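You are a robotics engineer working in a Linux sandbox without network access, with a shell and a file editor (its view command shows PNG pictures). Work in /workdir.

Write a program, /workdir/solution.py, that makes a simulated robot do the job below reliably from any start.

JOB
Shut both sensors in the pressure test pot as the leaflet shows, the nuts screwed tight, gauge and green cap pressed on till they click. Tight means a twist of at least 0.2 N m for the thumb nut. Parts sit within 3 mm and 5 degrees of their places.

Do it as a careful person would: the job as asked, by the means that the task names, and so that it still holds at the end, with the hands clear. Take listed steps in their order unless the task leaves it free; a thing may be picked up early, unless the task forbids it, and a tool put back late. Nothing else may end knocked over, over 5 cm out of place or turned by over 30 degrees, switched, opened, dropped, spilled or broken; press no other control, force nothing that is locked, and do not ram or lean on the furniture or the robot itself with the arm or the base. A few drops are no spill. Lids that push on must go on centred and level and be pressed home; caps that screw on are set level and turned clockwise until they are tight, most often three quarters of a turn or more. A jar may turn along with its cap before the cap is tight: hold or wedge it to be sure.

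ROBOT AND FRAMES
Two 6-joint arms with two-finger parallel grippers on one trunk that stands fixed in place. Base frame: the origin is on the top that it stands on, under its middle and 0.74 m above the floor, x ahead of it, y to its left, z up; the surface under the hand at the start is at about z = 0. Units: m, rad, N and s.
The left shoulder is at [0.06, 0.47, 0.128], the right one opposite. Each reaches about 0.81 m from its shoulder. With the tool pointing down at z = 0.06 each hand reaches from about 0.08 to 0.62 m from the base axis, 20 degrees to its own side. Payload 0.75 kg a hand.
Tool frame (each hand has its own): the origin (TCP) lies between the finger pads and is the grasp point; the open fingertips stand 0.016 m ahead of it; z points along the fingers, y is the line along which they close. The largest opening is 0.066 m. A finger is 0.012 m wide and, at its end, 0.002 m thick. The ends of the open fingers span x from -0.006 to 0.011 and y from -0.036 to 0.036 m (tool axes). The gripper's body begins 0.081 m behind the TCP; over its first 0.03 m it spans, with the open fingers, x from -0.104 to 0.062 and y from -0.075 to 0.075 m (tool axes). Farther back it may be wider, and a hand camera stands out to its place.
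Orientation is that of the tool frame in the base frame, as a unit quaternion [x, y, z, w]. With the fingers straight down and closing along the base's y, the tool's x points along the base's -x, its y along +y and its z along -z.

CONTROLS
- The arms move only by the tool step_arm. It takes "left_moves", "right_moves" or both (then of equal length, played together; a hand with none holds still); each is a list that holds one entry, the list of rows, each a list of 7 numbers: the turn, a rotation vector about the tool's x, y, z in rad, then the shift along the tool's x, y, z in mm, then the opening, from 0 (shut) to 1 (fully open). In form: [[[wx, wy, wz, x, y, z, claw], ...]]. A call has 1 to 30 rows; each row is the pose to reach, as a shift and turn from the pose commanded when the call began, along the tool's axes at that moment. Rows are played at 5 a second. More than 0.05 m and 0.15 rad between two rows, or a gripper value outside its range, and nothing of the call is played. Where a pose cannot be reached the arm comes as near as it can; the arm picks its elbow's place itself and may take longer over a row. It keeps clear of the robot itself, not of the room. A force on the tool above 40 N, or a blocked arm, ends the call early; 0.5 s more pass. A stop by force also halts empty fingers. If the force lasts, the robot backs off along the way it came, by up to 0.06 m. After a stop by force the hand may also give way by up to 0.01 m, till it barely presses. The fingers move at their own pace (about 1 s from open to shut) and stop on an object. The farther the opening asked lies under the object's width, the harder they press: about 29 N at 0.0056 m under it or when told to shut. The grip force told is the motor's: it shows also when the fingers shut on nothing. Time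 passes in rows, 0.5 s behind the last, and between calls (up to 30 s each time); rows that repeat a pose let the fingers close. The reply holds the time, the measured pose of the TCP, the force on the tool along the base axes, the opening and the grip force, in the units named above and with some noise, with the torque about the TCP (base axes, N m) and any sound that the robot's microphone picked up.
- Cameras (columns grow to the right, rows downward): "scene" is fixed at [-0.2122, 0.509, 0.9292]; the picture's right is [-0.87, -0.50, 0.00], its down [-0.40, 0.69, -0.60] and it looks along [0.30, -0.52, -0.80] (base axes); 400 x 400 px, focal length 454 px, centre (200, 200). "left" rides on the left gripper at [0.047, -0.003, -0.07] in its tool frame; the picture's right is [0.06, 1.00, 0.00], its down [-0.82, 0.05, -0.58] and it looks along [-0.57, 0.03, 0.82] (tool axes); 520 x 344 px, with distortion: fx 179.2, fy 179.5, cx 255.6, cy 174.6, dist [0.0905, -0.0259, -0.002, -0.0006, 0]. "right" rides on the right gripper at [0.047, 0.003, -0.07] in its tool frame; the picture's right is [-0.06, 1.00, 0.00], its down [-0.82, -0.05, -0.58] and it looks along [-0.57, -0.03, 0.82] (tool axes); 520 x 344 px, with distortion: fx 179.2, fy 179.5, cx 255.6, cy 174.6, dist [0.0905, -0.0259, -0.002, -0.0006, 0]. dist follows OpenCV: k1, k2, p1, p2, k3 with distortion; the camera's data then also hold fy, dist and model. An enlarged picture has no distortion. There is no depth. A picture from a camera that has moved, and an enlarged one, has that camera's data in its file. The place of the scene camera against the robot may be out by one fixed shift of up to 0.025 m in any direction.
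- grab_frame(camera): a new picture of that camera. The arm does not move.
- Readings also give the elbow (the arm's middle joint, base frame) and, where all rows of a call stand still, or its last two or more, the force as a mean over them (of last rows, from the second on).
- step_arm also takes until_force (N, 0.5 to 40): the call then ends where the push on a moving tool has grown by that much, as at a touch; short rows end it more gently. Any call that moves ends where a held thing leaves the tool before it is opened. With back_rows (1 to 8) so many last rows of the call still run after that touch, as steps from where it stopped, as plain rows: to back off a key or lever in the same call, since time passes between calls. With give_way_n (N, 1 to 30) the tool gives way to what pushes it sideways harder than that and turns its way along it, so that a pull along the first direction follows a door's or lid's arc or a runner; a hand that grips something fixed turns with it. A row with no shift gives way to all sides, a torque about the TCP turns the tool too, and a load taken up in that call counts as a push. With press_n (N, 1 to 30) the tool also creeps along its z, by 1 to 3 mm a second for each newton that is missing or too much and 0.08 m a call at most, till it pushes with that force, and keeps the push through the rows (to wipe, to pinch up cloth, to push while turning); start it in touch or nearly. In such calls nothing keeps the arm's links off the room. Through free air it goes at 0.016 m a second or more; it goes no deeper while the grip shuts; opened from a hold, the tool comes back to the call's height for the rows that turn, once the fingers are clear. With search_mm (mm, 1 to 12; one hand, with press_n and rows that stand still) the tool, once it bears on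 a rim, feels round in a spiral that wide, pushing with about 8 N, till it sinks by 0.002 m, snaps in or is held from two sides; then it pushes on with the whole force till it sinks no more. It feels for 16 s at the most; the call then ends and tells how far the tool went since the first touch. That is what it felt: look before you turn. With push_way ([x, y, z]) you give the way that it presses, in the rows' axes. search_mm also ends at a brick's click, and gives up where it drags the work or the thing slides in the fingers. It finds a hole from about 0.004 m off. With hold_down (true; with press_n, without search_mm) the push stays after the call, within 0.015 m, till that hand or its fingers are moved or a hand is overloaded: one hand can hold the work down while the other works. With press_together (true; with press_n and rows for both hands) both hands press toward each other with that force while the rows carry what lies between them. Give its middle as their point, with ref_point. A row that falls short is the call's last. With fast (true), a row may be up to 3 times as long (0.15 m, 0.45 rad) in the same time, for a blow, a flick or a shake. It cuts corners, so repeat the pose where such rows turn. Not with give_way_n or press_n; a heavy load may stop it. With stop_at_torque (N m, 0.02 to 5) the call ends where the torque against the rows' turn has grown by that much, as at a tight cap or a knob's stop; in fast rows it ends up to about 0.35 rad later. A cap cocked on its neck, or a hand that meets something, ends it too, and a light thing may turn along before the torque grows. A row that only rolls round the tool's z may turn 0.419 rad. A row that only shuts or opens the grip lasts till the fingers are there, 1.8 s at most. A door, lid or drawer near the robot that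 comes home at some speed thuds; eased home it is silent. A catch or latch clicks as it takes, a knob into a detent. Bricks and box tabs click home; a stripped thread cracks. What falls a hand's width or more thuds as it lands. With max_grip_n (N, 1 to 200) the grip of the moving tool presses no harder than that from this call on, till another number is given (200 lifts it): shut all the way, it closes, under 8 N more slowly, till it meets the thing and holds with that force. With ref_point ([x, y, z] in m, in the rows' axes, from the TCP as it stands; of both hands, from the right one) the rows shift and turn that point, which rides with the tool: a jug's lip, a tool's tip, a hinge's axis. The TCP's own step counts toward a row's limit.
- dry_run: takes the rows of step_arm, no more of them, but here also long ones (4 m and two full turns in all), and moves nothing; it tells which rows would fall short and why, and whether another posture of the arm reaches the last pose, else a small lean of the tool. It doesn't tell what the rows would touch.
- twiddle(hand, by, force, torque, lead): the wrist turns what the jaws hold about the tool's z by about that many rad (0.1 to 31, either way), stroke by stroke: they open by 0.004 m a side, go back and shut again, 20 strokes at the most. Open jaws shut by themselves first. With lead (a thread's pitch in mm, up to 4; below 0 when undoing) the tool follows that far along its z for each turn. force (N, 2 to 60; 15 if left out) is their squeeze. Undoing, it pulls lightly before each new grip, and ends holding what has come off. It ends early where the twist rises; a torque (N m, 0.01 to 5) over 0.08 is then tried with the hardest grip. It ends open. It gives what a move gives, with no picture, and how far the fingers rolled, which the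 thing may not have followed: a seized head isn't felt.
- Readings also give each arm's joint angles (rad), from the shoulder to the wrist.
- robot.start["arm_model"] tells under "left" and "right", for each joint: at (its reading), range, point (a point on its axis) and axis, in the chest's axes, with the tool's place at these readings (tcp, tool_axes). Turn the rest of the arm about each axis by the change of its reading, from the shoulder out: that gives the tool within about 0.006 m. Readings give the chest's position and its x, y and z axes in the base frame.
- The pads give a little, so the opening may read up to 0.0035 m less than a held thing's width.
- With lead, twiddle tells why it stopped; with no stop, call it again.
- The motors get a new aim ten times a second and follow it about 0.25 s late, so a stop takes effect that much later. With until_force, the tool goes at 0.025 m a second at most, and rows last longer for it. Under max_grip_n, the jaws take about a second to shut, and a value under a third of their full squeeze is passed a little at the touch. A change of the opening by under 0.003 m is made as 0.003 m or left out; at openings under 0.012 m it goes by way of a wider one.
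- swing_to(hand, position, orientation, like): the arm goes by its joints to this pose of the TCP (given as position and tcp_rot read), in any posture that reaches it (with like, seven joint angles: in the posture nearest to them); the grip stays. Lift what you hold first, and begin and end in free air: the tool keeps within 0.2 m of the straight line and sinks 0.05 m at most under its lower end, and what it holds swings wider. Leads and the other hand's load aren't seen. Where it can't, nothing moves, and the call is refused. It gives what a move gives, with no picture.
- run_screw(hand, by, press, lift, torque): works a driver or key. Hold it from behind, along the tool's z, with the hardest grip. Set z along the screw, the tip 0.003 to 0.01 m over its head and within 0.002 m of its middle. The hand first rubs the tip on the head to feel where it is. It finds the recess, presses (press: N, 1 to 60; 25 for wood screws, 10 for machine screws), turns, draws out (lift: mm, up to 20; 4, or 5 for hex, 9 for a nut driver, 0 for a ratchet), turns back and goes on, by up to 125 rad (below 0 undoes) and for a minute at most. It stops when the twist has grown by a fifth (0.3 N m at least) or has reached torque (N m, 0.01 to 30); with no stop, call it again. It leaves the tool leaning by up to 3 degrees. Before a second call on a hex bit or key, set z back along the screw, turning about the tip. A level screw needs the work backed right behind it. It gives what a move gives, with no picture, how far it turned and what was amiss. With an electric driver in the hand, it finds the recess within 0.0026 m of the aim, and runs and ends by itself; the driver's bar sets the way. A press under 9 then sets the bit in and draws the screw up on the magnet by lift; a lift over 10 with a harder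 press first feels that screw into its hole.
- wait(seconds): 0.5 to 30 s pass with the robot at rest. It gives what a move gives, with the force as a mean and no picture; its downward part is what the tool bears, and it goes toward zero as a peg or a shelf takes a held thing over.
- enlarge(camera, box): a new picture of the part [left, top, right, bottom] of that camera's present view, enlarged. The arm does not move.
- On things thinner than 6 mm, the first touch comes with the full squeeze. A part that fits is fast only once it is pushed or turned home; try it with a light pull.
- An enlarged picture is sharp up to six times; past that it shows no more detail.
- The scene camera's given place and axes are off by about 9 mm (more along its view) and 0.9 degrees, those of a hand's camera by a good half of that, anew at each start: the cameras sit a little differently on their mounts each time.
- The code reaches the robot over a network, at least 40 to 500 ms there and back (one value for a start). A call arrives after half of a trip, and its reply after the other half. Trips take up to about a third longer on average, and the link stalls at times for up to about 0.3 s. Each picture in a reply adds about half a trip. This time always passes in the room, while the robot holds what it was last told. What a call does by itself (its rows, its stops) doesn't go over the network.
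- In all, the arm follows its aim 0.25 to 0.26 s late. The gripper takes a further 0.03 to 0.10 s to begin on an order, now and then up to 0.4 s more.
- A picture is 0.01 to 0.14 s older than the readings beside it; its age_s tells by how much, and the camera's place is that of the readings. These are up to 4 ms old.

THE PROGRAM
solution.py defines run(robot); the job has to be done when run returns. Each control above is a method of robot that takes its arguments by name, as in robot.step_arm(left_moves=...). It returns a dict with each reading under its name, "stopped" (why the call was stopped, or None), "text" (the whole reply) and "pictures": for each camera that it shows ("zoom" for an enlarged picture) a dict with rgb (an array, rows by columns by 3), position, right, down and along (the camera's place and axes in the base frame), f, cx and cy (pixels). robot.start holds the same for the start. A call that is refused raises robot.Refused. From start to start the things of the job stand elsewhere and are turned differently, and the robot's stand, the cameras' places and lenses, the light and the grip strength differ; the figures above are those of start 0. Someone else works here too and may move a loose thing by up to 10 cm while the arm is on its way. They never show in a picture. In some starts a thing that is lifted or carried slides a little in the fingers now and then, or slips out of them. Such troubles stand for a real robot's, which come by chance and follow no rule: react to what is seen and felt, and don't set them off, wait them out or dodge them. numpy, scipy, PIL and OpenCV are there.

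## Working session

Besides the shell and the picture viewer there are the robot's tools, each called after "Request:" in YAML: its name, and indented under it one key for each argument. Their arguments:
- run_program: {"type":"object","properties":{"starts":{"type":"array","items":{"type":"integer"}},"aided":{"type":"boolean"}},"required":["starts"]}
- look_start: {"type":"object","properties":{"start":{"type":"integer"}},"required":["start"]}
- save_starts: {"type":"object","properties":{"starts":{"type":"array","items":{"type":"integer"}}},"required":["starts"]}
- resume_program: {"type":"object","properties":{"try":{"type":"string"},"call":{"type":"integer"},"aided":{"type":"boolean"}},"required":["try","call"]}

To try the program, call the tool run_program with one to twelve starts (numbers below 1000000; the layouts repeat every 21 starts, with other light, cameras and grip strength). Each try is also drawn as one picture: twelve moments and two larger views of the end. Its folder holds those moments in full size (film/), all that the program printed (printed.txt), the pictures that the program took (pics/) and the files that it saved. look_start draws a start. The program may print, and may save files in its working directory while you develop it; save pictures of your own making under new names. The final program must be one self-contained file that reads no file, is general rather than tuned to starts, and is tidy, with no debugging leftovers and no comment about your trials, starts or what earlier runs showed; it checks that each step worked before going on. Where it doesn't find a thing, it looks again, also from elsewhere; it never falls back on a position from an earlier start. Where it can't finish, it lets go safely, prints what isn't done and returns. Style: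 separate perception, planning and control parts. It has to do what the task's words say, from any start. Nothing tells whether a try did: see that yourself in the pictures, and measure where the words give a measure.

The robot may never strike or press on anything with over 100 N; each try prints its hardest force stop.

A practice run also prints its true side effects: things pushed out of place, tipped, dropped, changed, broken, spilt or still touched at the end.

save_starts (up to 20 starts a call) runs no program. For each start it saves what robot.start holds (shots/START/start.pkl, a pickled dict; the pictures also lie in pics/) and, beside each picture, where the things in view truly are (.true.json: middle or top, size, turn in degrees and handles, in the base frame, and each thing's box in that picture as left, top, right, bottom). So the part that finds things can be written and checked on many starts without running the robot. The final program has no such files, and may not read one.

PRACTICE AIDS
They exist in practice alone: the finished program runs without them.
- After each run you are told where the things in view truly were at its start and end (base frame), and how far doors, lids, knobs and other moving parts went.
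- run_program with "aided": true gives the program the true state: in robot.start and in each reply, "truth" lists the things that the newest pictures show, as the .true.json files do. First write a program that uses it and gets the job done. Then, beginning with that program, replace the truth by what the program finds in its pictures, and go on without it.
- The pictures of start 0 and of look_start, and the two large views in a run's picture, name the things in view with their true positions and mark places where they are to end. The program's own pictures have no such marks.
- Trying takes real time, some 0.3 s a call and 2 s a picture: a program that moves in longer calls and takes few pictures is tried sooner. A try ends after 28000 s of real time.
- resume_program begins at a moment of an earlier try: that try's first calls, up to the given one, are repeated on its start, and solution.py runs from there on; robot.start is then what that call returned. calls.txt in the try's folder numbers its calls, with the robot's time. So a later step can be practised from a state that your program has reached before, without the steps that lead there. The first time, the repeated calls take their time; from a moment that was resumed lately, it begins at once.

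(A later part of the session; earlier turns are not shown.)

```bash
cd /workdir && cat src/c_perception.py
```

```text
# ======================================================================
# Perception: one joint estimate of the parts' poses and of the arms' and
# cameras' own errors, corrected by fitting outlines to pictures.
# ======================================================================

def spread(rotation, position):
    """Six standard deviations from degrees and mm, each given as one number or three."""
    return np.r_[np.ones(3) * rotation * DEG, np.ones(3) * position]


def read_pose(reading, hand):
    return pose(np.array(reading[hand + '_position']) * 1000,
                Rotation.from_quat(reading[hand + '_tcp_rot']).as_matrix())


def picture_pose(picture):
    axes = np.c_[picture['right'], picture['down'], picture['along']]
    return pose(np.array(picture['position']) * 1000, Rotation.from_matrix(axes).as_matrix())


class Belief:
    """A Kalman filter over a tree of frames: hands, cameras and parts."""

    JOINT_DOUBT = np.r_[np.full(6, 2.5 * DEG), np.array([0.0, 0.5, 0.5, 0.3, 0.5, 0.0]) * DEG + 1e-6]
    SLACK = spread(0.1, 0.4)
    MOUNT_DOUBT = {'scene': spread(1.0, 15), 'left': spread(0.7, 6), 'right': spread(0.7, 6)}

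    def __init__(self, start):
        self.mean, self.slots, self.parents, self.cov = {}, {}, {}, np.zeros((0, 0))
        self.chains, self.joints, self.mounts, self.openings = {}, {}, {}, {}
        self.parts, self.cache = {}, {}
        chest = pose(np.array(start['chest position']) * 1000,
                     Rotation.from_matrix(np.array(start['chest axes']).T).as_matrix())
        for hand in HANDS:
            self.chains[hand] = Chain(start['arm_model'][hand], chest)
            self.enter(hand + ' joints', np.zeros(12), self.JOINT_DOUBT)
            self.enter(hand, np.eye(4), self.SLACK)
            self.joints[hand] = self.chains[hand].home
        self.sense(start)
        for camera, doubt in self.MOUNT_DOUBT.items():
            mount = picture_pose(start['pictures'][camera])
            if camera in HANDS:
                mount = inverse(self.chains[camera].forward(self.joints[camera])[0]) @ mount
            self.mounts[camera] = mount
            self.enter(camera + ' camera', mount, doubt, camera if camera in HANDS else None)

    def enter(self, name, mean, doubt, parent=None):
        """Sets a frame anew, independent of all else."""
        if name not in self.slots:
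            self.slots[name] = slice(len(self.cov), len(self.cov) + len(doubt))
            self.cov = np.pad(self.cov, (0, len(doubt)))
        slot = self.slots[name]
        self.cov[slot, :] = self.cov[:, slot] = 0
        self.cov[slot, slot] = np.diag(doubt ** 2)
        self.mean[name], self.parents[name] = mean, parent

    def put(self, name, T, doubt, parent=None):
        self.enter(name, T, doubt, parent)
        self.parts[name] = SHAPES[kind_of(name)]

    def loosen(self, name, doubt):
        slot = self.slots[name]
        self.cov[slot, slot] += np.diag(doubt ** 2)

    def attach(self, name, parent):
        """From now on the part moves with another frame; it stays where it is."""
        self.mean[name], rows = self.relative(parent, name)
        self.parents[name] = parent
        slot = self.slots[name]
        self.cov[slot, :] = rows @ self.cov
        self.cov[:, slot] = self.cov @ rows.T

    def sense(self, reading):
        """Takes in the arms' readings."""
        for hand in HANDS:
            q = np.array(reading[hand + '_joint angles'])[Chain.JOINTS]
            T, J, _ = self.chains[hand].forward(q)
            weights = np.r_[np.full(3, 1 / 6e-4), np.full(3, 1 / 0.04)]
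            miss = step_of(inverse(T) @ read_pose(reading, hand))
            rows = np.vstack([J * weights[:, None], np.eye(6) / 4e-4])
            self.move_joints(hand, q + np.linalg.lstsq(rows, np.r_[miss * weights, np.zeros(6)], rcond=None)[0])
            self.openings[hand] = reading[hand + '_gripper_width'] * 1000

    def move_joints(self, hand, q):
        """What the arm's error had beyond its model fades as the arm moves on."""
        kept = np.exp(-length(q - self.joints[hand]) / 0.5)
        slot = self.slots[hand]
        self.joints[hand] = q
        self.mean[hand] = step_pose(kept * step_of(self.mean[hand]))
        self.cov[slot, :] *= kept
        self.cov[:, slot] *= kept
        self.cov[slot, slot] += np.diag((1 - kept ** 2) * self.SLACK ** 2)

    def arm(self, hand, q):
        """The tool's true pose at the readings q, its Jacobian by the arm's errors, and the joints' places."""
        errors = self.mean[hand + ' joints']
        key = q.tobytes() + errors.tobytes()
        if self.cache.get(hand, (None,))[0] != key:
            T, J, _ = self.chains[hand].forward(q)
            levers = -T[2, :3] @ J[3:] / 400
            T, J, pivots = self.chains[hand].forward(q + errors[:6] + errors[6:] * levers)
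            self.cache[hand] = key, (T, np.c_[J, J * levers], pivots)
        return self.cache[hand][1]

    def joints_for(self, hand, T, near=None):
        """The readings at which the tool is truly at T, or None."""
        chain = self.chains[hand]
        q = chain.solve(T) if near is None else near
        for _ in range(3):
            if q is not None:
                q = chain.refine(chain.forward(q)[0] @ inverse(self.tool_at(hand, q)) @ T, q)
        return q

    def tool_at(self, hand, q):
        return self.arm(hand, q)[0] @ self.mean[hand]

    def where(self, name):
        if name in HANDS:
            return self.tool_at(name, self.joints[name])
        return np.eye(4) if name is None else self.where(self.parents[name]) @ self.mean[name]

    def jacobian(self, name):
        """How the frame steps, in its own axes, with each entry of the state."""
        J = np.zeros((6, len(self.cov)))
        if name is not None:
            if name in HANDS:
                J[:, self.slots[name + ' joints']] = self.arm(name, self.joints[name])[1]
            else:
                J = self.jacobian(self.parents[name])
            J = adjoint(inverse(self.mean[name])) @ J
            J[:, self.slots[name]] += np.eye(6)
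        return J

    def between(self, base, name):
        return inverse(self.where(base)) @ self.where(name)

    def relative(self, base, name):
        T = self.between(base, name)
        return T, self.jacobian(name) - adjoint(inverse(T)) @ self.jacobian(base)

    def doubt(self, base, name):
        """The standard deviations of one frame against another."""
        J = self.relative(base, name)[1]
        return np.sqrt(np.diag(J @ self.cov @ J.T))

    def corrected(self, mean, change):
        self.mean = {name: value + change[self.slots[name]] if value.ndim == 1
                     else value @ step_pose(change[self.slots[name]]) for name, value in mean.items()}

    def learn(self, J, miss, doubt):
        """Takes in that J times the state's error is `miss`, give or take `doubt`."""
        gain = self.cov @ J.T @ np.linalg.inv(J @ self.cov @ J.T + np.diag(doubt ** 2))
        self.corrected(self.mean, gain @ miss)
        self.cov -= gain @ J @ self.cov
        self.cov = (self.cov + self.cov.T) / 2

    def limbs(self, hand, q):
        """Poses and shapes of an arm, without its gripper."""
        pivots = self.arm(hand, q)[2]
        shoulder, elbow, wrist = pivots[[1, 2, 4]]
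        return [link(shoulder * (1, 1, 0), shoulder + 35 * UP, 62), link(shoulder, elbow, 48), link(elbow, wrist, 36)]

    def arm_bodies(self, hand, q=None):
        q = self.joints[hand] if q is None else q
        return [(self.tool_at(hand, q), shape) for shape in gripper(round(self.openings[hand]))] + self.limbs(hand, q)

    def carried_by(self, frame):
        return [name for name in self.parts if self.parents[name] == frame]

    def blockers(self):
        """Poses and shapes of all that may hide a part from a camera."""
        bodies = [(self.where(name), shape) for name, shape in self.parts.items()] + MAST
        return bodies + [body for hand in HANDS for body in self.arm_bodies(hand)]


class View:
    """An undistorted picture, made ready for finding edges."""

    def __init__(self, belief, camera, picture):
        self.camera, self.frame = camera, camera + ' camera'
        self.f, self.centre = picture['f'], np.array([picture['cx'], picture['cy']]) - 0.5
        self.size = np.array(picture['rgb'].shape[1::-1])
        self.colour = cv2.GaussianBlur(picture['rgb'].astype(np.float32), (0, 0), 0.7)
        logs = np.log(self.colour + 12)
        self.tone = np.dstack([logs.mean(axis=2), logs[..., 0] - logs[..., 1], logs[..., 2] - logs[..., 1]])
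        if camera in HANDS:
            tool = picture_pose(picture) @ inverse(belief.mounts[camera])
            q = belief.chains[camera].refine(tool, belief.joints[camera])
            belief.move_joints(camera, belief.joints[camera] if q is None else q)
        self.joints, self.openings = dict(belief.joints), dict(belief.openings)

    def pixels(self, points):
        return points[..., :2] / np.maximum(points[..., 2:], 1e-3) * self.f + self.centre

    def rays(self, pixels):
        return np.c_[(pixels - self.centre) / self.f, np.ones(len(pixels))]

    def holds(self, pixels, border=3):
        return np.all((pixels > border) & (pixels < self.size - 1 - border), axis=-1)


def sample(image, pixels):
    pixels = pixels.astype(np.float32)
    return cv2.remap(image, pixels[..., 0], pixels[..., 1], cv2.INTER_LINEAR, borderMode=cv2.BORDER_REPLICATE)


def cast(bodies, camera, rays):
    """For each ray of the camera: the depth, the skin and the solid that it meets first."""
    depth, skin, met = np.full(len(rays), np.inf), np.zeros(len(rays), int), np.zeros(len(rays), np.int64)
    directions = unit(rays)
    for T, shape in bodies:
        A = inverse(T) @ camera
        eye, middle = A[:3, 3], A[:3, :3].T @ (shape.middle - A[:3, 3])
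        ahead = np.maximum(directions @ middle, 0)
        near = np.nonzero(middle @ middle - ahead ** 2 < shape.radius ** 2)[0]
        if not len(near):
            continue
        local = rays[near] @ A[:3, :3].T
        for solid in shape.solids:
            with np.errstate(divide='ignore', invalid='ignore'):
                t, on_top = solid.hit(eye, local)
            first = t < depth[near]
            which = near[first]
            depth[which], met[which] = t[first], id(solid)
            skin[which] = np.where(on_top[first], SKIN_NUMBER[solid.top], SKIN_NUMBER[solid.skin])
    return depth, skin, met


class Outline:
    """The points of a shape at which the view should show an edge, and the contrast due there."""

    SPACING = 6.0

    def __init__(self, view, camera, T, shape, bodies):
        self.view = view
        A = inverse(camera) @ T
        eye = inverse(A)[:3, 3]
        spacing = self.SPACING * max(length(eye - shape.middle), 60) / view.f
        edges = [solid.edges(eye, min(spacing, shape.radius / 4)) for solid in shape.solids]
        owners = np.concatenate([np.full(len(e[0]), id(solid), np.int64) for e, solid in zip(edges, shape.solids)])
        self.points, self.tangents = (np.vstack(column) for column in zip(*edges))
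        self.weights = np.zeros((len(self.points), 4))
        self.project(A)
        owners = owners[self.keep((self.local[:, 2] > 15) & view.holds(self.pixels))]
        count = len(owners)
        sides = np.vstack([self.pixels - 0.25 * self.normals, self.pixels + 0.25 * self.normals])
        depth, skin, met = (column.reshape(2, count) for column in cast(bodies, camera, view.rays(sides)))
        before, after = SKIN_WEIGHTS[skin]
        self.weights = np.c_[after[:, :3] - before[:, :3], np.maximum(before[:, 3], after[:, 3])]
        own = met == owners
        self.outward = own[0] * 1.0 - own[1]
        stepped = (skin[0] != skin[1]) | ((np.minimum(depth, 1e6).max(axis=0) > self.local[:, 2] + 8)
                                          & (self.weights[:, 3] > 0.5))
        kept = own.any(axis=0) & stepped & (depth.min(axis=0) > self.local[:, 2] - 3.2) & self.weights.any(axis=1)
        self.outward = self.outward[self.keep(kept)]

    def __len__(self):
        return len(self.points)

    def keep(self, which):
        for name in ('points', 'tangents', 'weights', 'local', 'pixels', 'normals'):
            setattr(self, name, getattr(self, name)[which])
        return which

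    def project(self, A):
        """Sees the points with the shape at A in the camera's frame."""
        self.A, self.local = A, apply(A, self.points)
        self.pixels = self.view.pixels(self.local)
        along = unit(self.view.pixels(apply(A, self.points + 0.01 * self.tangents)) - self.pixels)
        self.normals = np.c_[-along[:, 1], along[:, 0]]

    def slopes(self, directions):
        """How far the pixels move along these directions with a step of the shape."""
        z = self.local[:, 2:]
        g = np.c_[directions, -(directions * self.local[:, :2]).sum(axis=1, keepdims=True) / z] * self.view.f / z
        g = g @ self.A[:3, :3]
        return np.c_[np.cross(self.points, g), g]

    def contrast(self, steps):
        return np.einsum('ntc,nc->nt', steps, self.weights[:, :3]) + np.abs(steps[..., 0]) * self.weights[:, 3:]

    def best_shift(self, cov):
        """The likeliest shift in the picture, of those that the covariance allows."""
        reach = 3.5 * np.sqrt(np.diag(cov)) + 1
        pitch = max(1.0, reach.max() / 20)
        shifts = np.stack(np.meshgrid(*[np.arange(-r, r + pitch, pitch) for r in reach]), axis=-1).reshape(-1, 2)
        tone = cv2.GaussianBlur(self.view.tone, (0, 0), 0.7 * pitch)
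        pixels, across = self.pixels[:, None] + shifts, 1.2 * pitch * self.normals[:, None]
        votes = np.clip(self.contrast(sample(tone, pixels + across) - sample(tone, pixels - across)), -0.1, 0.3)
        unlikely = np.einsum('ni,ij,nj->n', shifts, np.linalg.inv(cov + np.eye(2)), shifts)
        return shifts[np.argmax(votes.mean(axis=0) - 0.002 * unlikely)]

    def offsets(self, reach):
        """How far along its normal each point has its edge, and whether it has one."""
        t = np.arange(-np.ceil(reach) - 1.5, np.ceil(reach) + 1.6, 0.5)
        line = self.pixels[:, None] + t[:, None] * self.normals[:, None]
        along = (self.normals[:, ::-1] * (1, -1))[:, None]
        tone, colour = (sum(sample(image, line + k * along) for k in (-1, 0, 1)) / 3
                        for image in (self.view.tone, self.view.colour))
        t, rows = t[2:-2], np.arange(len(self))
        contrast = self.contrast(tone[:, 4:] - tone[:, :-4])
        slope = np.linalg.norm(colour[:, 3:-1] - colour[:, 1:-3], axis=2)
        rough = np.argmax(contrast * np.exp(-0.5 * (t / reach) ** 2), axis=1)
        peak = np.clip(np.argmax(slope * (np.abs(np.arange(len(t)) - rough[:, None]) <= 2), axis=1), 1, len(t) - 2)
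        a, b, c = (slope[rows, peak + k] for k in (-1, 0, 1))
        offsets = t[peak] + 0.25 * np.clip((a - c) / np.minimum(a - 2 * b + c, -1e-6), -2, 2)
        return offsets, (contrast[rows, rough] > 0.06) & (b > 1.5) & (b >= a) & (b >= c)


class Fit:
    """Fits a shape to a view. The belief changes only with accept()."""

    FLOOR = np.diag(spread(0.08, 0.08) ** 2)

    def __init__(self, belief, view, name, shape=None):
        self.belief, self.view, self.name = belief, view, name
        self.shape = shape or belief.parts[name]
        self.share, self.count, self.surprise = 0.0, 0, 0.0
        self.mean = belief.mean
        J = belief.relative(view.frame, name)[1]
        self.prior = J @ belief.cov @ J.T + np.diag(spread(1e-3, 1e-3) ** 2)
        self.gain = belief.cov @ J.T @ np.linalg.inv(self.prior)
        self.step = np.zeros(6)
        self.run()
        belief.mean = self.mean

    def trace(self):
        belief = self.belief
        T = belief.where(self.name)
        bodies = belief.blockers() if self.name in belief.parts else [(T, self.shape)]
        return Outline(self.view, belief.where(self.view.frame), T, self.shape, bodies)

    def take(self, step):
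        self.step = step
        self.belief.corrected(self.mean, self.gain @ step)
        return self.belief.between(self.view.frame, self.name)

    def run(self):
        outline = self.trace()
        if len(outline) < 8:
            return
        flow = np.array([outline.slopes(np.tile(axis, (len(outline), 1))).mean(axis=0) for axis in np.eye(2)])
        cov, rest = flow @ self.prior @ flow.T, self.prior
        if np.trace(cov) > 1.5:
            gain = self.prior @ flow.T @ np.linalg.inv(cov + np.eye(2) * max(0.5, np.trace(cov) / 400))
            self.take(gain @ outline.best_shift(cov))
            rest = self.prior - gain @ flow @ self.prior
            outline = self.trace()
        if len(outline) < 8:
            return
        G = outline.slopes(outline.normals)
        reach = np.clip(2.5 * np.sqrt(np.einsum('ni,ij,nj->n', G, rest, G).mean()), 3, 16)
        while reach > 2:
            outline.project(self.take(self.improve(outline, reach)))
            reach *= 0.65
        outline = self.trace()
        self.count = len(outline)
        if self.count < 8:
            return
        for _ in range(2):
            outline.project(self.take(self.improve(outline, 2.0)))
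        self.outline = outline
        self.share = float(np.mean(self.agreeing))
        self.surprise = float(self.softened()[0] @ np.linalg.solve(self.prior, self.softened()[0]))

    def improve(self, outline, reach):
        """One robust least-squares step. The seventh unknown is how much larger than life edges look."""
        offsets, found = outline.offsets(reach)
        G = np.c_[outline.slopes(outline.normals), outline.outward]
        target = offsets + G[:, :6] @ self.step
        swell = np.hypot(0.15, 0.08 * self.view.f / outline.local[:, 2].mean())
        prior = np.pad(np.linalg.inv(self.prior), (0, 1))
        x, scale = np.r_[self.step, 0.0], reach / 2.5
        for _ in range(6):
            weights = found / (1 + ((target - G @ x) / scale) ** 2) ** 2 / (0.75 * scale) ** 2
            H, b = G.T @ (G * weights[:, None]), G.T @ (weights * target)
            H[6, 6] += 1 / swell ** 2
            x = np.linalg.solve(H + prior, b)
        self.information = H[:6, :6] - np.outer(H[:6, 6], H[6, :6]) / H[6, 6]
        self.pull = b[:6] - H[:6, 6] * b[6] / H[6, 6]
        self.agreeing = found & (np.abs(target - G @ x) < max(0.8, 3 * swell))
        return x[:6]

    def softened(self):
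        """The step and its covariance, allowing for a model that is not quite exact."""
        soften = np.linalg.inv(np.eye(6) + self.information @ self.FLOOR)
        cov = np.linalg.inv(np.linalg.inv(self.prior) + soften @ self.information)
        return cov @ soften @ self.pull, cov

    def accept(self):
        step, cov = self.softened()
        self.take(step)
        belief = self.belief
        belief.cov -= self.gain @ (self.prior - cov) @ self.gain.T
        belief.cov = (belief.cov + belief.cov.T) / 2


class Eyes:
    """Takes pictures and keeps the belief true to them."""

    SHARES = {'base': 0.4, 'gauge': 0.35, 'holder': 0.4, 'sensor': 0.4, 'leaflet': 0.4, 'nut': 0.45, 'cap': 0.45}

    def __init__(self, robot, belief):
        self.robot, self.belief = robot, belief
        self.lenses = robot.start['pictures']

    def box(self, camera, points):
        """The part of the camera's picture that shows these points."""
        lens = self.lenses[camera]
        size = np.array(lens['rgb'].shape[1::-1], float)
        local = apply(inverse(self.belief.where(camera + ' camera')), points)
        xy = local[:, :2] / np.maximum(local[:, 2:], 10)
        k1, k2 = lens.get('dist', (0, 0))[:2]
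        r2 = np.minimum((xy ** 2).sum(axis=1, keepdims=True), 2.0)
        pixels = np.clip(xy * (1 + k1 * r2 + k2 * r2 ** 2) * lens['f'] + (lens['cx'], lens['cy']), 0, size)
        low, high = pixels.min(axis=0), pixels.max(axis=0)
        half = size / 2 * np.clip(((high - low + 16) / size).max(), 1 / 5, 1)
        middle = np.clip((low + high) / 2, half, size - half)
        return np.round(np.r_[middle - half, middle + half]).astype(int).tolist()

    def view(self, camera, points=None):
        """A picture of these points, or of all that the camera sees."""
        box = [0, 0, *self.lenses[camera]['rgb'].shape[1::-1]] if points is None else self.box(camera, points)
        return View(self.belief, camera, self.robot.enlarge(camera=camera, box=box)['pictures']['zoom'])

    def good(self, fit):
        return fit.count >= 12 and fit.share >= self.SHARES.get(kind_of(fit.name), 0.55) and fit.surprise < 30

    def confirm(self, view, name):
        """Whether the view shows the part where it is believed to be; if so, that is learnt from."""
        fit = Fit(self.belief, view, name)
        if self.good(fit):
            fit.accept()
        return self.good(fit)

    def follow(self, view, name, doubt):
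        """As confirm, but the part may have moved by `doubt`."""
        if self.confirm(view, name):
            return True
        cov = self.belief.cov.copy()
        self.belief.loosen(name, doubt)
        if self.confirm(view, name):
            return True
        self.belief.cov = cov
        return False

    def look(self, camera, *names):
        """Takes a picture of these parts and tells which parts it shows."""
        belief = self.belief
        view = self.view(camera, np.vstack([apply(belief.where(name), belief.parts[name].points) for name in names]))
        seen = set()
        for name in sorted(belief.parts, key=lambda name: name not in names):
            if name not in names:
                found = name != 'leaflet' and self.confirm(view, name)
            else:
                found = self.follow(view, name, spread(5, 4) if belief.parents[name] else spread((0, 0, 6), (6, 6, 0)))
            if found:
                seen.add(name)
        return seen

    def measure_fingers(self, hand):
        """Learns how the camera sits on the hand from where it sees the fingers."""
        opening = self.belief.openings[hand]
        shape = Shape(finger(1, opening), finger(-1, opening))
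        view = self.view(hand, apply(self.belief.where(hand), shape.points[shape.points[:, 2] > -20]))
        for _ in range(2):
            fit = Fit(self.belief, view, hand, shape)
            if fit.share > 0.35:
                fit.accept()
```

```bash
cd /workdir && cat src/e_planning.py src/f_control.py
```

```text
# ======================================================================
# Planning: grasps, viewpoints and paths that keep clear of everything.
# ======================================================================

DOWN = turn(y=np.pi)


class Trouble(Exception):
    """A step cannot go on as planned."""


def gap_between(A, a, B, b, limit):
    """The distance between two placed shapes, or `limit` if it is more."""
    T = inverse(B) @ A
    if length(apply(T, a.middle) - b.middle) > a.radius + b.radius + limit:
        return limit
    for T, first, second in ((T, a, b), (inverse(T), b, a)):
        points = apply(T, first.points)
        points = points[np.all((points > second.low - abs(limit)) & (points < second.high + abs(limit)), axis=1)]
        if len(points):
            limit = min(limit, second.distance(points).min())
    return limit


class Room:
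    """All that one arm has to keep clear of."""

    FAR = 40.0

    def __init__(self, belief, hand, ignore=(), reserved=()):
        self.belief, self.hand, self.chain = belief, hand, belief.chains[hand]
        carried = belief.carried_by(hand)
        self.load = [(belief.mean[name], belief.parts[name]) for name in carried]
        self.things = [(belief.where(name), shape) for name, shape in belief.parts.items()
                       if name not in carried and name not in ignore]
        self.robot = MAST + list(reserved)
        if other_than(hand) not in ignore:
            self.robot += belief.arm_bodies(other_than(hand))
        self.pedestal = belief.limbs(hand, self.chain.home)[0]
        self.no_go = pose(self.chain.shoulder * (1, 1, 0)), ARM_FOOT

    def gap(self, T, shape, bodies):
        gap = min(self.FAR, apply(T, shape.points)[:, 2].min())
        for B, body in bodies:
            gap = gap_between(T, shape, B, body, gap)
        return gap

    def gaps(self, q, opening):
        """The clearances of the fingers, of the rest of the arm, and of what the hand carries."""
        T, bodies = self.belief.tool_at(self.hand, q), self.things + self.robot
        fingers, palm = gripper(round(opening))
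        _, upper_arm, forearm = self.belief.limbs(self.hand, q)
        own = [self.pedestal, upper_arm]
        tips, body = (min(self.gap(T, shape, bodies + own), gap_between(self.chain.forward(q)[0], shape, *self.no_go, self.FAR))
                      for shape in (fingers, palm))
        load = min([self.gap(T @ held, shape, bodies + own) for held, shape in self.load], default=self.FAR)
        return np.array([tips, min(body, self.gap(*forearm, bodies)), load])

    def strain(self, q):
        """How awkward a posture is: near a joint's limit, stretched out, or with a straight wrist."""
        wrist = self.chain.forward(q)[2][4]
        stretch = length(wrist - self.chain.shoulder)
        margin = min(self.chain.margin(q), abs(q[4]) - 0.25)
        if margin < 0.1 or stretch > 597:
            return np.inf
        return max(0.0, 0.45 - margin) * 6 + (max(0.0, stretch - 530) / 35) ** 2

    def cost(self, T, opening, low, high):
        """How bad it is to work between these heights over T."""
        total = 0.0
        for height in np.linspace(low, high, 2 + int(high - low) // 60):
            q = self.belief.joints_for(self.hand, shift(z=height) @ T)
            if q is None or self.strain(q) == np.inf:
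                return np.inf
            fingers, arm, _ = self.gaps(q, opening)
            if fingers < 0.3 or arm < 3:
                return np.inf
            total = max(total, self.strain(q) + max(0.0, 3 - fingers) + (max(0.0, 25 - arm) / 9) ** 2)
        return total

    def is_clear(self, path, opening, needed):
        for a, b in zip(path, path[1:]):
            count = int(np.abs(b - a) @ (500, 500, 400, 200, 250, 120) / 18) + 1
            for k in sorted(range(1, count + 1), key=lambda k: -(k & -k)):
                if np.any(self.gaps(a + (b - a) * k / count, opening) < needed):
                    return False
        return True

    def raised(self, q, height):
        """The posture with the tool lifted to this height, and drawn in as far as that takes."""
        T = self.belief.tool_at(self.hand, q)
        inward = unit((self.chain.shoulder - T[:3, 3]) * (1, 1, 0))
        for back in range(0, 200, 20):
            lifted = self.belief.joints_for(self.hand, pose(max(0, height - T[2, 3]) * UP + back * inward) @ T, q)
            if lifted is not None and self.strain(lifted) < 3:
                return lifted
        return q

    def route(self, goal, opening):
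        """Joint waypoints to the goal: up, across and down, as low as is safe."""
        start = self.belief.joints[self.hand]
        ends = np.minimum(self.gaps(start, opening), self.gaps(goal, opening))
        if self.gaps(goal, opening).min() < 0:
            raise Trouble('the %s hand has no room where it has to go' % self.hand)
        lowest = min(self.belief.tool_at(self.hand, q)[2, 3] for q in (start, goal))
        rng = np.random.default_rng(0)
        for margin in (24, 14):
            needed = np.minimum(margin, ends - 2)
            for rise in (0, 30, 60, 90, 120, 160, 200, 250):
                path = [start, self.raised(start, lowest + rise), self.raised(goal, lowest + rise), goal]
                if self.is_clear(path, opening, needed):
                    return path[1:]
        for _ in range(60):
            first, last = (self.raised(q, rng.uniform(100, 330)) for q in (start, goal))
            via = first + (last - first) * rng.uniform(0, 1, 6)
            via[[1, 2, 4]] = self.chain.home[[1, 2, 4]] + rng.normal(0, 0.3, 3)
            path = [start, first, via, last, goal]
            if self.chain.margin(via) > 0.1 and self.is_clear(path, opening, needed):
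                return path[1:]
        raise Trouble('the %s hand has no clear way' % self.hand)

    def viewpoint(self, target, distances, elevations, heading=None, turns=(0, 20, -20, 40, -40)):
        """A free posture from which the hand's camera sees the target; the first choices are preferred."""
        if heading is None:
            heading = bearing(target - self.chain.shoulder)
        eye = self.belief.mean[self.hand + ' camera'][:3, 3]
        choices = sorted(itertools.product(*map(enumerate, (distances, elevations, turns))),
                         key=lambda choice: sum(rank for rank, _ in choice))
        for (_, distance), (_, elevation), (_, swing) in choices:
            way = heading + swing * DEG
            sight = compass(way) * np.cos(elevation * DEG) - UP * np.sin(elevation * DEG)
            T = pose(target - distance * sight) @ turn(z=way) @ DOWN @ turn(y=(elevation - 72) * DEG) @ pose(-eye)
            q = self.belief.joints_for(self.hand, T)
            if q is not None and self.strain(q) < 1 and self.gaps(q, OPEN).min() >= 30:
                return q
        return None


class Handling:
    """How a kind of part is taken: the fingertips go to one of `points` and close along one of `bearings`."""

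    def __init__(self, width, points, bearings=(0, 180), leans=(0, 15, -15, 30, -30), folds=24, spare=14.0,
                 slack=8.0):
        self.width, self.folds = width, folds
        self.opening, self.loose = min(OPEN, width + spare), width + min(spare, slack)
        self.styles = sorted(
            (((lean / 15) ** 2 * 0.5 + abs(point[0]) / 30 + (abs(wrap(way, 180)) / 15 if folds == 2 else 0),
              shift(*point) @ turn(z=way * DEG) @ DOWN @ turn(y=lean * DEG) @ pose(-FINGERTIP))
             for point, way, lean in itertools.product(points, bearings, leans)), key=lambda style: style[0])

    def spins(self):
        return [turn(z=2 * np.pi * k / self.folds) for k in range(self.folds)]


HANDLING = {
    'lower seal': Handling(7.0, [(0, 49, 2.0)], leans=(0, 10, -10)),
    'cradle': Handling(4.5, [(x, y, 11) for x in (0, 6, -6) for y in (18.75, -18.75)], leans=(0, 15, -15),
                       folds=2, spare=7.5),
    'sensor': Handling(8.3, [(0, 0, 51)], (0, 180, 20, 200, -20, 160, 45, 225, -45, 135), folds=2, slack=4),
    'barrel': Handling(4.7, [(0, 47.65, 72)]),
    'upper seal': Handling(8.6, [(0, 49.7, 3.0)], leans=(0, 10, -10)),
    'lid': Handling(21.8, [(0, 0, 19)], range(0, 120, 20), folds=3),
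    'nut': Handling(24.7, [(0, 0, 6.5)], [0], [0]),
    'gauge': Handling(49.8, [(0, 0, 25)], [0]),
    'cap': Handling(13.4, [(0, 0, 6)], [0], (0, 15, -15, 25, -25, 35, -35, 45, -45, 55, -55, 62, -62)),
}


def plan_transfer(belief, name, place, drop, rise, hands=HANDS):
    """The best hand, its pose against the part, and the part's pose at its place; or None."""
    handling, source = HANDLING[kind_of(name)], belief.where(name)
    spins, best, lowest = handling.spins(), None, np.inf
    for hand in hands:
        room = Room(belief, hand, ignore=(name, other_than(hand)))
        for awkwardness, style in handling.styles:
            if awkwardness >= lowest:
                break
            taking = [room.cost(source @ spin @ style, handling.opening, 0, 30) for spin in spins]
            if awkwardness + min(taking) >= lowest:
                continue
            putting = [room.cost(place @ spin @ style, handling.loose, drop, rise) for spin in spins]
            for (first, cost), (last, more) in itertools.product(zip(spins, taking), zip(spins, putting)):
                roll = wrap(bearing((place @ last)[:3, 0]) - bearing((source @ first)[:3, 0]))
                total = awkwardness + cost + more + 0.1 * abs(roll)
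                if total < lowest:
                    best, lowest = (hand, first @ style, place @ last @ inverse(first)), total
    return best


# ======================================================================
# Control: moving soft joints with friction to where they are wanted.
# ======================================================================

class Friction:
    """How far a joint's aim must lead the joint before it moves, either way. Learnt while moving."""

    SCATTER = 3e-3

    def __init__(self):
        self.state = np.c_[np.zeros(6), np.ones(6)]
        self.cov = np.tile(np.diag([0.005 ** 2, 0.35 ** 2]), (6, 1, 1))

    @staticmethod
    def usual(reach, ways):
        sag = np.array([0, -0.04 * reach, -6.0, 0, 0, 0])
        return (sag + ways * np.array([1.8, 7 + 0.022 * reach, 8.0, 3.5, 4.0, 3.0])) * 1e-3

    def lead(self, reach, ways):
        return self.state[:, 0] + self.state[:, 1] * self.usual(reach, ways)

    def forget(self, amount):
        self.cov[:, 0, 0] += amount ** 2
        self.cov[:, 1, 1] += 0.02 ** 2

    def learn(self, reach, ways, shortfall):
        rows = np.c_[np.ones(6), self.usual(reach, ways)] * (ways != 0)[:, None]
        shared = np.einsum('jab,jb->ja', self.cov, rows)
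        gain = shared / ((shared * rows).sum(axis=1) + self.SCATTER ** 2)[:, None]
        self.state += gain * shortfall[:, None]
        self.state[:, 1] = np.clip(self.state[:, 1], 0.3, 2.5)
        self.cov -= gain[:, :, None] * shared[:, None, :]


class Arm:
    """Drives one arm. Rows count from the commanded pose, so that pose is kept track of."""

    def __init__(self, robot, belief, hand):
        self.robot, self.belief, self.hand = robot, belief, hand
        self.chain, self.friction = belief.chains[hand], Friction()
        self.command = self.chain.forward(self.joints)[0]
        self.opening, self.reply = OPEN, robot.start

    @property
    def joints(self):
        return self.belief.joints[self.hand]

    @property
    def tool(self):
        return self.belief.where(self.hand)

    @property
    def width(self):
        return self.belief.openings[self.hand]

    def lead(self, q, ways=0):
        return self.friction.lead(self.reach(q), ways)

    def reach(self, q):
        return length((self.chain.forward(q)[0][:3, 3] - self.chain.shoulder)[:2])

    def joints_for(self, T):
        q = self.belief.joints_for(self.hand, T, self.joints)
        if q is None or self.chain.margin(q) < 0:
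            raise Trouble('the %s hand cannot reach' % self.hand)
        return q

    def take(self, reply):
        self.reply = reply
        self.belief.sense(reply)

    def anchor(self):
        """Commands the present pose outright, after which the commanded pose is known."""
        T = self.chain.forward(self.joints + self.lead(self.joints))[0]
        self.take(self.robot.swing_to(
            hand=self.hand, position=(T[:3, 3] / 1000).tolist(),
            orientation=Rotation.from_matrix(T[:3, :3]).as_quat().tolist(),
            like=np.insert(self.joints, 2, 0.0).tolist()))
        self.command = T

    def play(self, aims, **options):
        """Plays joint aims as rows; tells whether all of them ran."""
        poses = []
        for aim in aims:
            before = poses[-1] if poses else self.command
            step = step_of(inverse(before) @ self.chain.forward(aim)[0])
            count = int(max(length(step[:3]) / 0.14, length(step[3:]) / 47)) + 1
            poses += [before @ step_pose(step * (k + 1) / count) for k in range(count)]
        return self.play_poses(poses, **options)

    def play_poses(self, poses, **options):
        while poses:
            turned = [length(step_of(inverse(self.command) @ T)[:3]) > 2.8 for T in poses[:30]] + [True]
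            batch, poses = poses[:turned.index(True)], poses[turned.index(True):]
            rows = [step_of(inverse(self.command) @ T).tolist() + [self.opening / OPEN] for T in batch]
            self.take(self.robot.step_arm(**{self.hand + '_moves': [rows]}, **options))
            self.command = batch[-1]
            if self.reply['stopped']:
                self.command = self.chain.forward(self.joints)[0]
                return False
            if 'out of reach' in self.reply['text']:
                self.anchor()
                raise Trouble('the %s hand cannot reach' % self.hand)
        return True

    def follow(self, path, free=True):
        """Leads the joints along a path, each by its friction, and eases off at the end."""
        start, aims, ways, run = self.joints, [], np.zeros(6), np.zeros(6)
        for before, q in zip([start] + path[:-1], path):
            turned = (np.abs(q - before) > 1e-4) & (np.sign(q - before) != ways)
            ways, run = np.where(turned, np.sign(q - before), ways), np.where(turned, 0, run) + np.abs(q - before)
            aims += [q + self.lead(q, ways)] if aims else [before + self.lead(q, ways), q + self.lead(q, ways)]
        goal = path[-1]
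        done = self.play(aims + [aims[-1], goal + self.lead(goal)])
        self.friction.forget(1e-3 + 4e-3 * min(1.0, length(goal - start)))
        if done and free:
            self.friction.learn(self.reach(goal), ways * (run > 4e-3), goal - self.joints)
        return done

    def travel(self, waypoints, pace=35.0):
        """Goes by joint waypoints, easing in and out of each, at about `pace` mm a row."""
        path = []
        for a, b in zip([self.joints] + waypoints, waypoints):
            step = step_of(inverse(self.chain.forward(a)[0]) @ self.chain.forward(b)[0])
            count = int(1.4 * max(length(step[3:]), 270 * np.abs(b - a).max()) / pace) + 2
            if np.abs(b - a).max() > 1e-3:
                path += [a + (b - a) * (1 - np.cos(np.pi * k / count)) / 2 for k in range(1, count + 1)]
        if path and not self.follow(path):
            raise Trouble('the %s arm was stopped on its way' % self.hand)

    def go(self, goal, ignore=()):
        self.travel(Room(self.belief, self.hand, ignore).route(goal, self.width))

    def line(self, start, end, pace):
        """The joints along a straight line between two poses of the tool."""
        step = step_of(inverse(start) @ end)
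        count = int(max(length(step[3:]), 200 * length(step[:3])) / pace) + 1
        return [self.joints_for(start @ step_pose(step * k / count)) for k in range(1, count + 1)]

    def glide(self, T, pace=10.0, free=True):
        return self.follow(self.line(self.tool, T, pace), free)

    def approach(self, T, beyond=0.0, free=True):
        """Backs off and comes down to T, and on `beyond` it, dragging every joint the same way each time."""
        q = self.joints_for(T)
        rise = self.joints_for(shift(z=8) @ T) - q
        J = self.chain.forward(q)[1]
        ways = np.where(np.abs(rise) > 2e-3, np.sign(rise), np.where(T[2, :3] @ J[3:] < -50, -1, 1))
        back = ways * np.maximum(np.abs(rise), (6e-3, 10e-3, 8e-3, 7e-3, 8e-3, 10e-3))
        deeper = self.line(T, shift(z=-beyond) @ T, 3.0) if beyond else []
        return self.follow([q + back, q + back, q + back / 2, q] + deeper, free)

    def miss(self, T, point):
        """How far a point of the tool is from where it would be with the tool at T, and the angle between."""
        return apply(self.tool, point) - apply(T, point), length(step_of(inverse(T) @ self.tool)[:3])

    def settle(self, T, within, point=FINGERTIP):
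        """Repeats the approach until the point is this near its aim sideways."""
        for _ in range(7):
            if not self.approach(T):
                raise Trouble('the %s arm was stopped' % self.hand)
            offset, angle = self.miss(T, point)
            if length(offset[:2]) < within and abs(offset[2]) < 0.5 + 1.5 * within and angle < 0.004 + 0.006 * within:
                return True
        return False

    def set_opening(self, opening):
        self.opening = opening
        self.play_poses([self.command])
```

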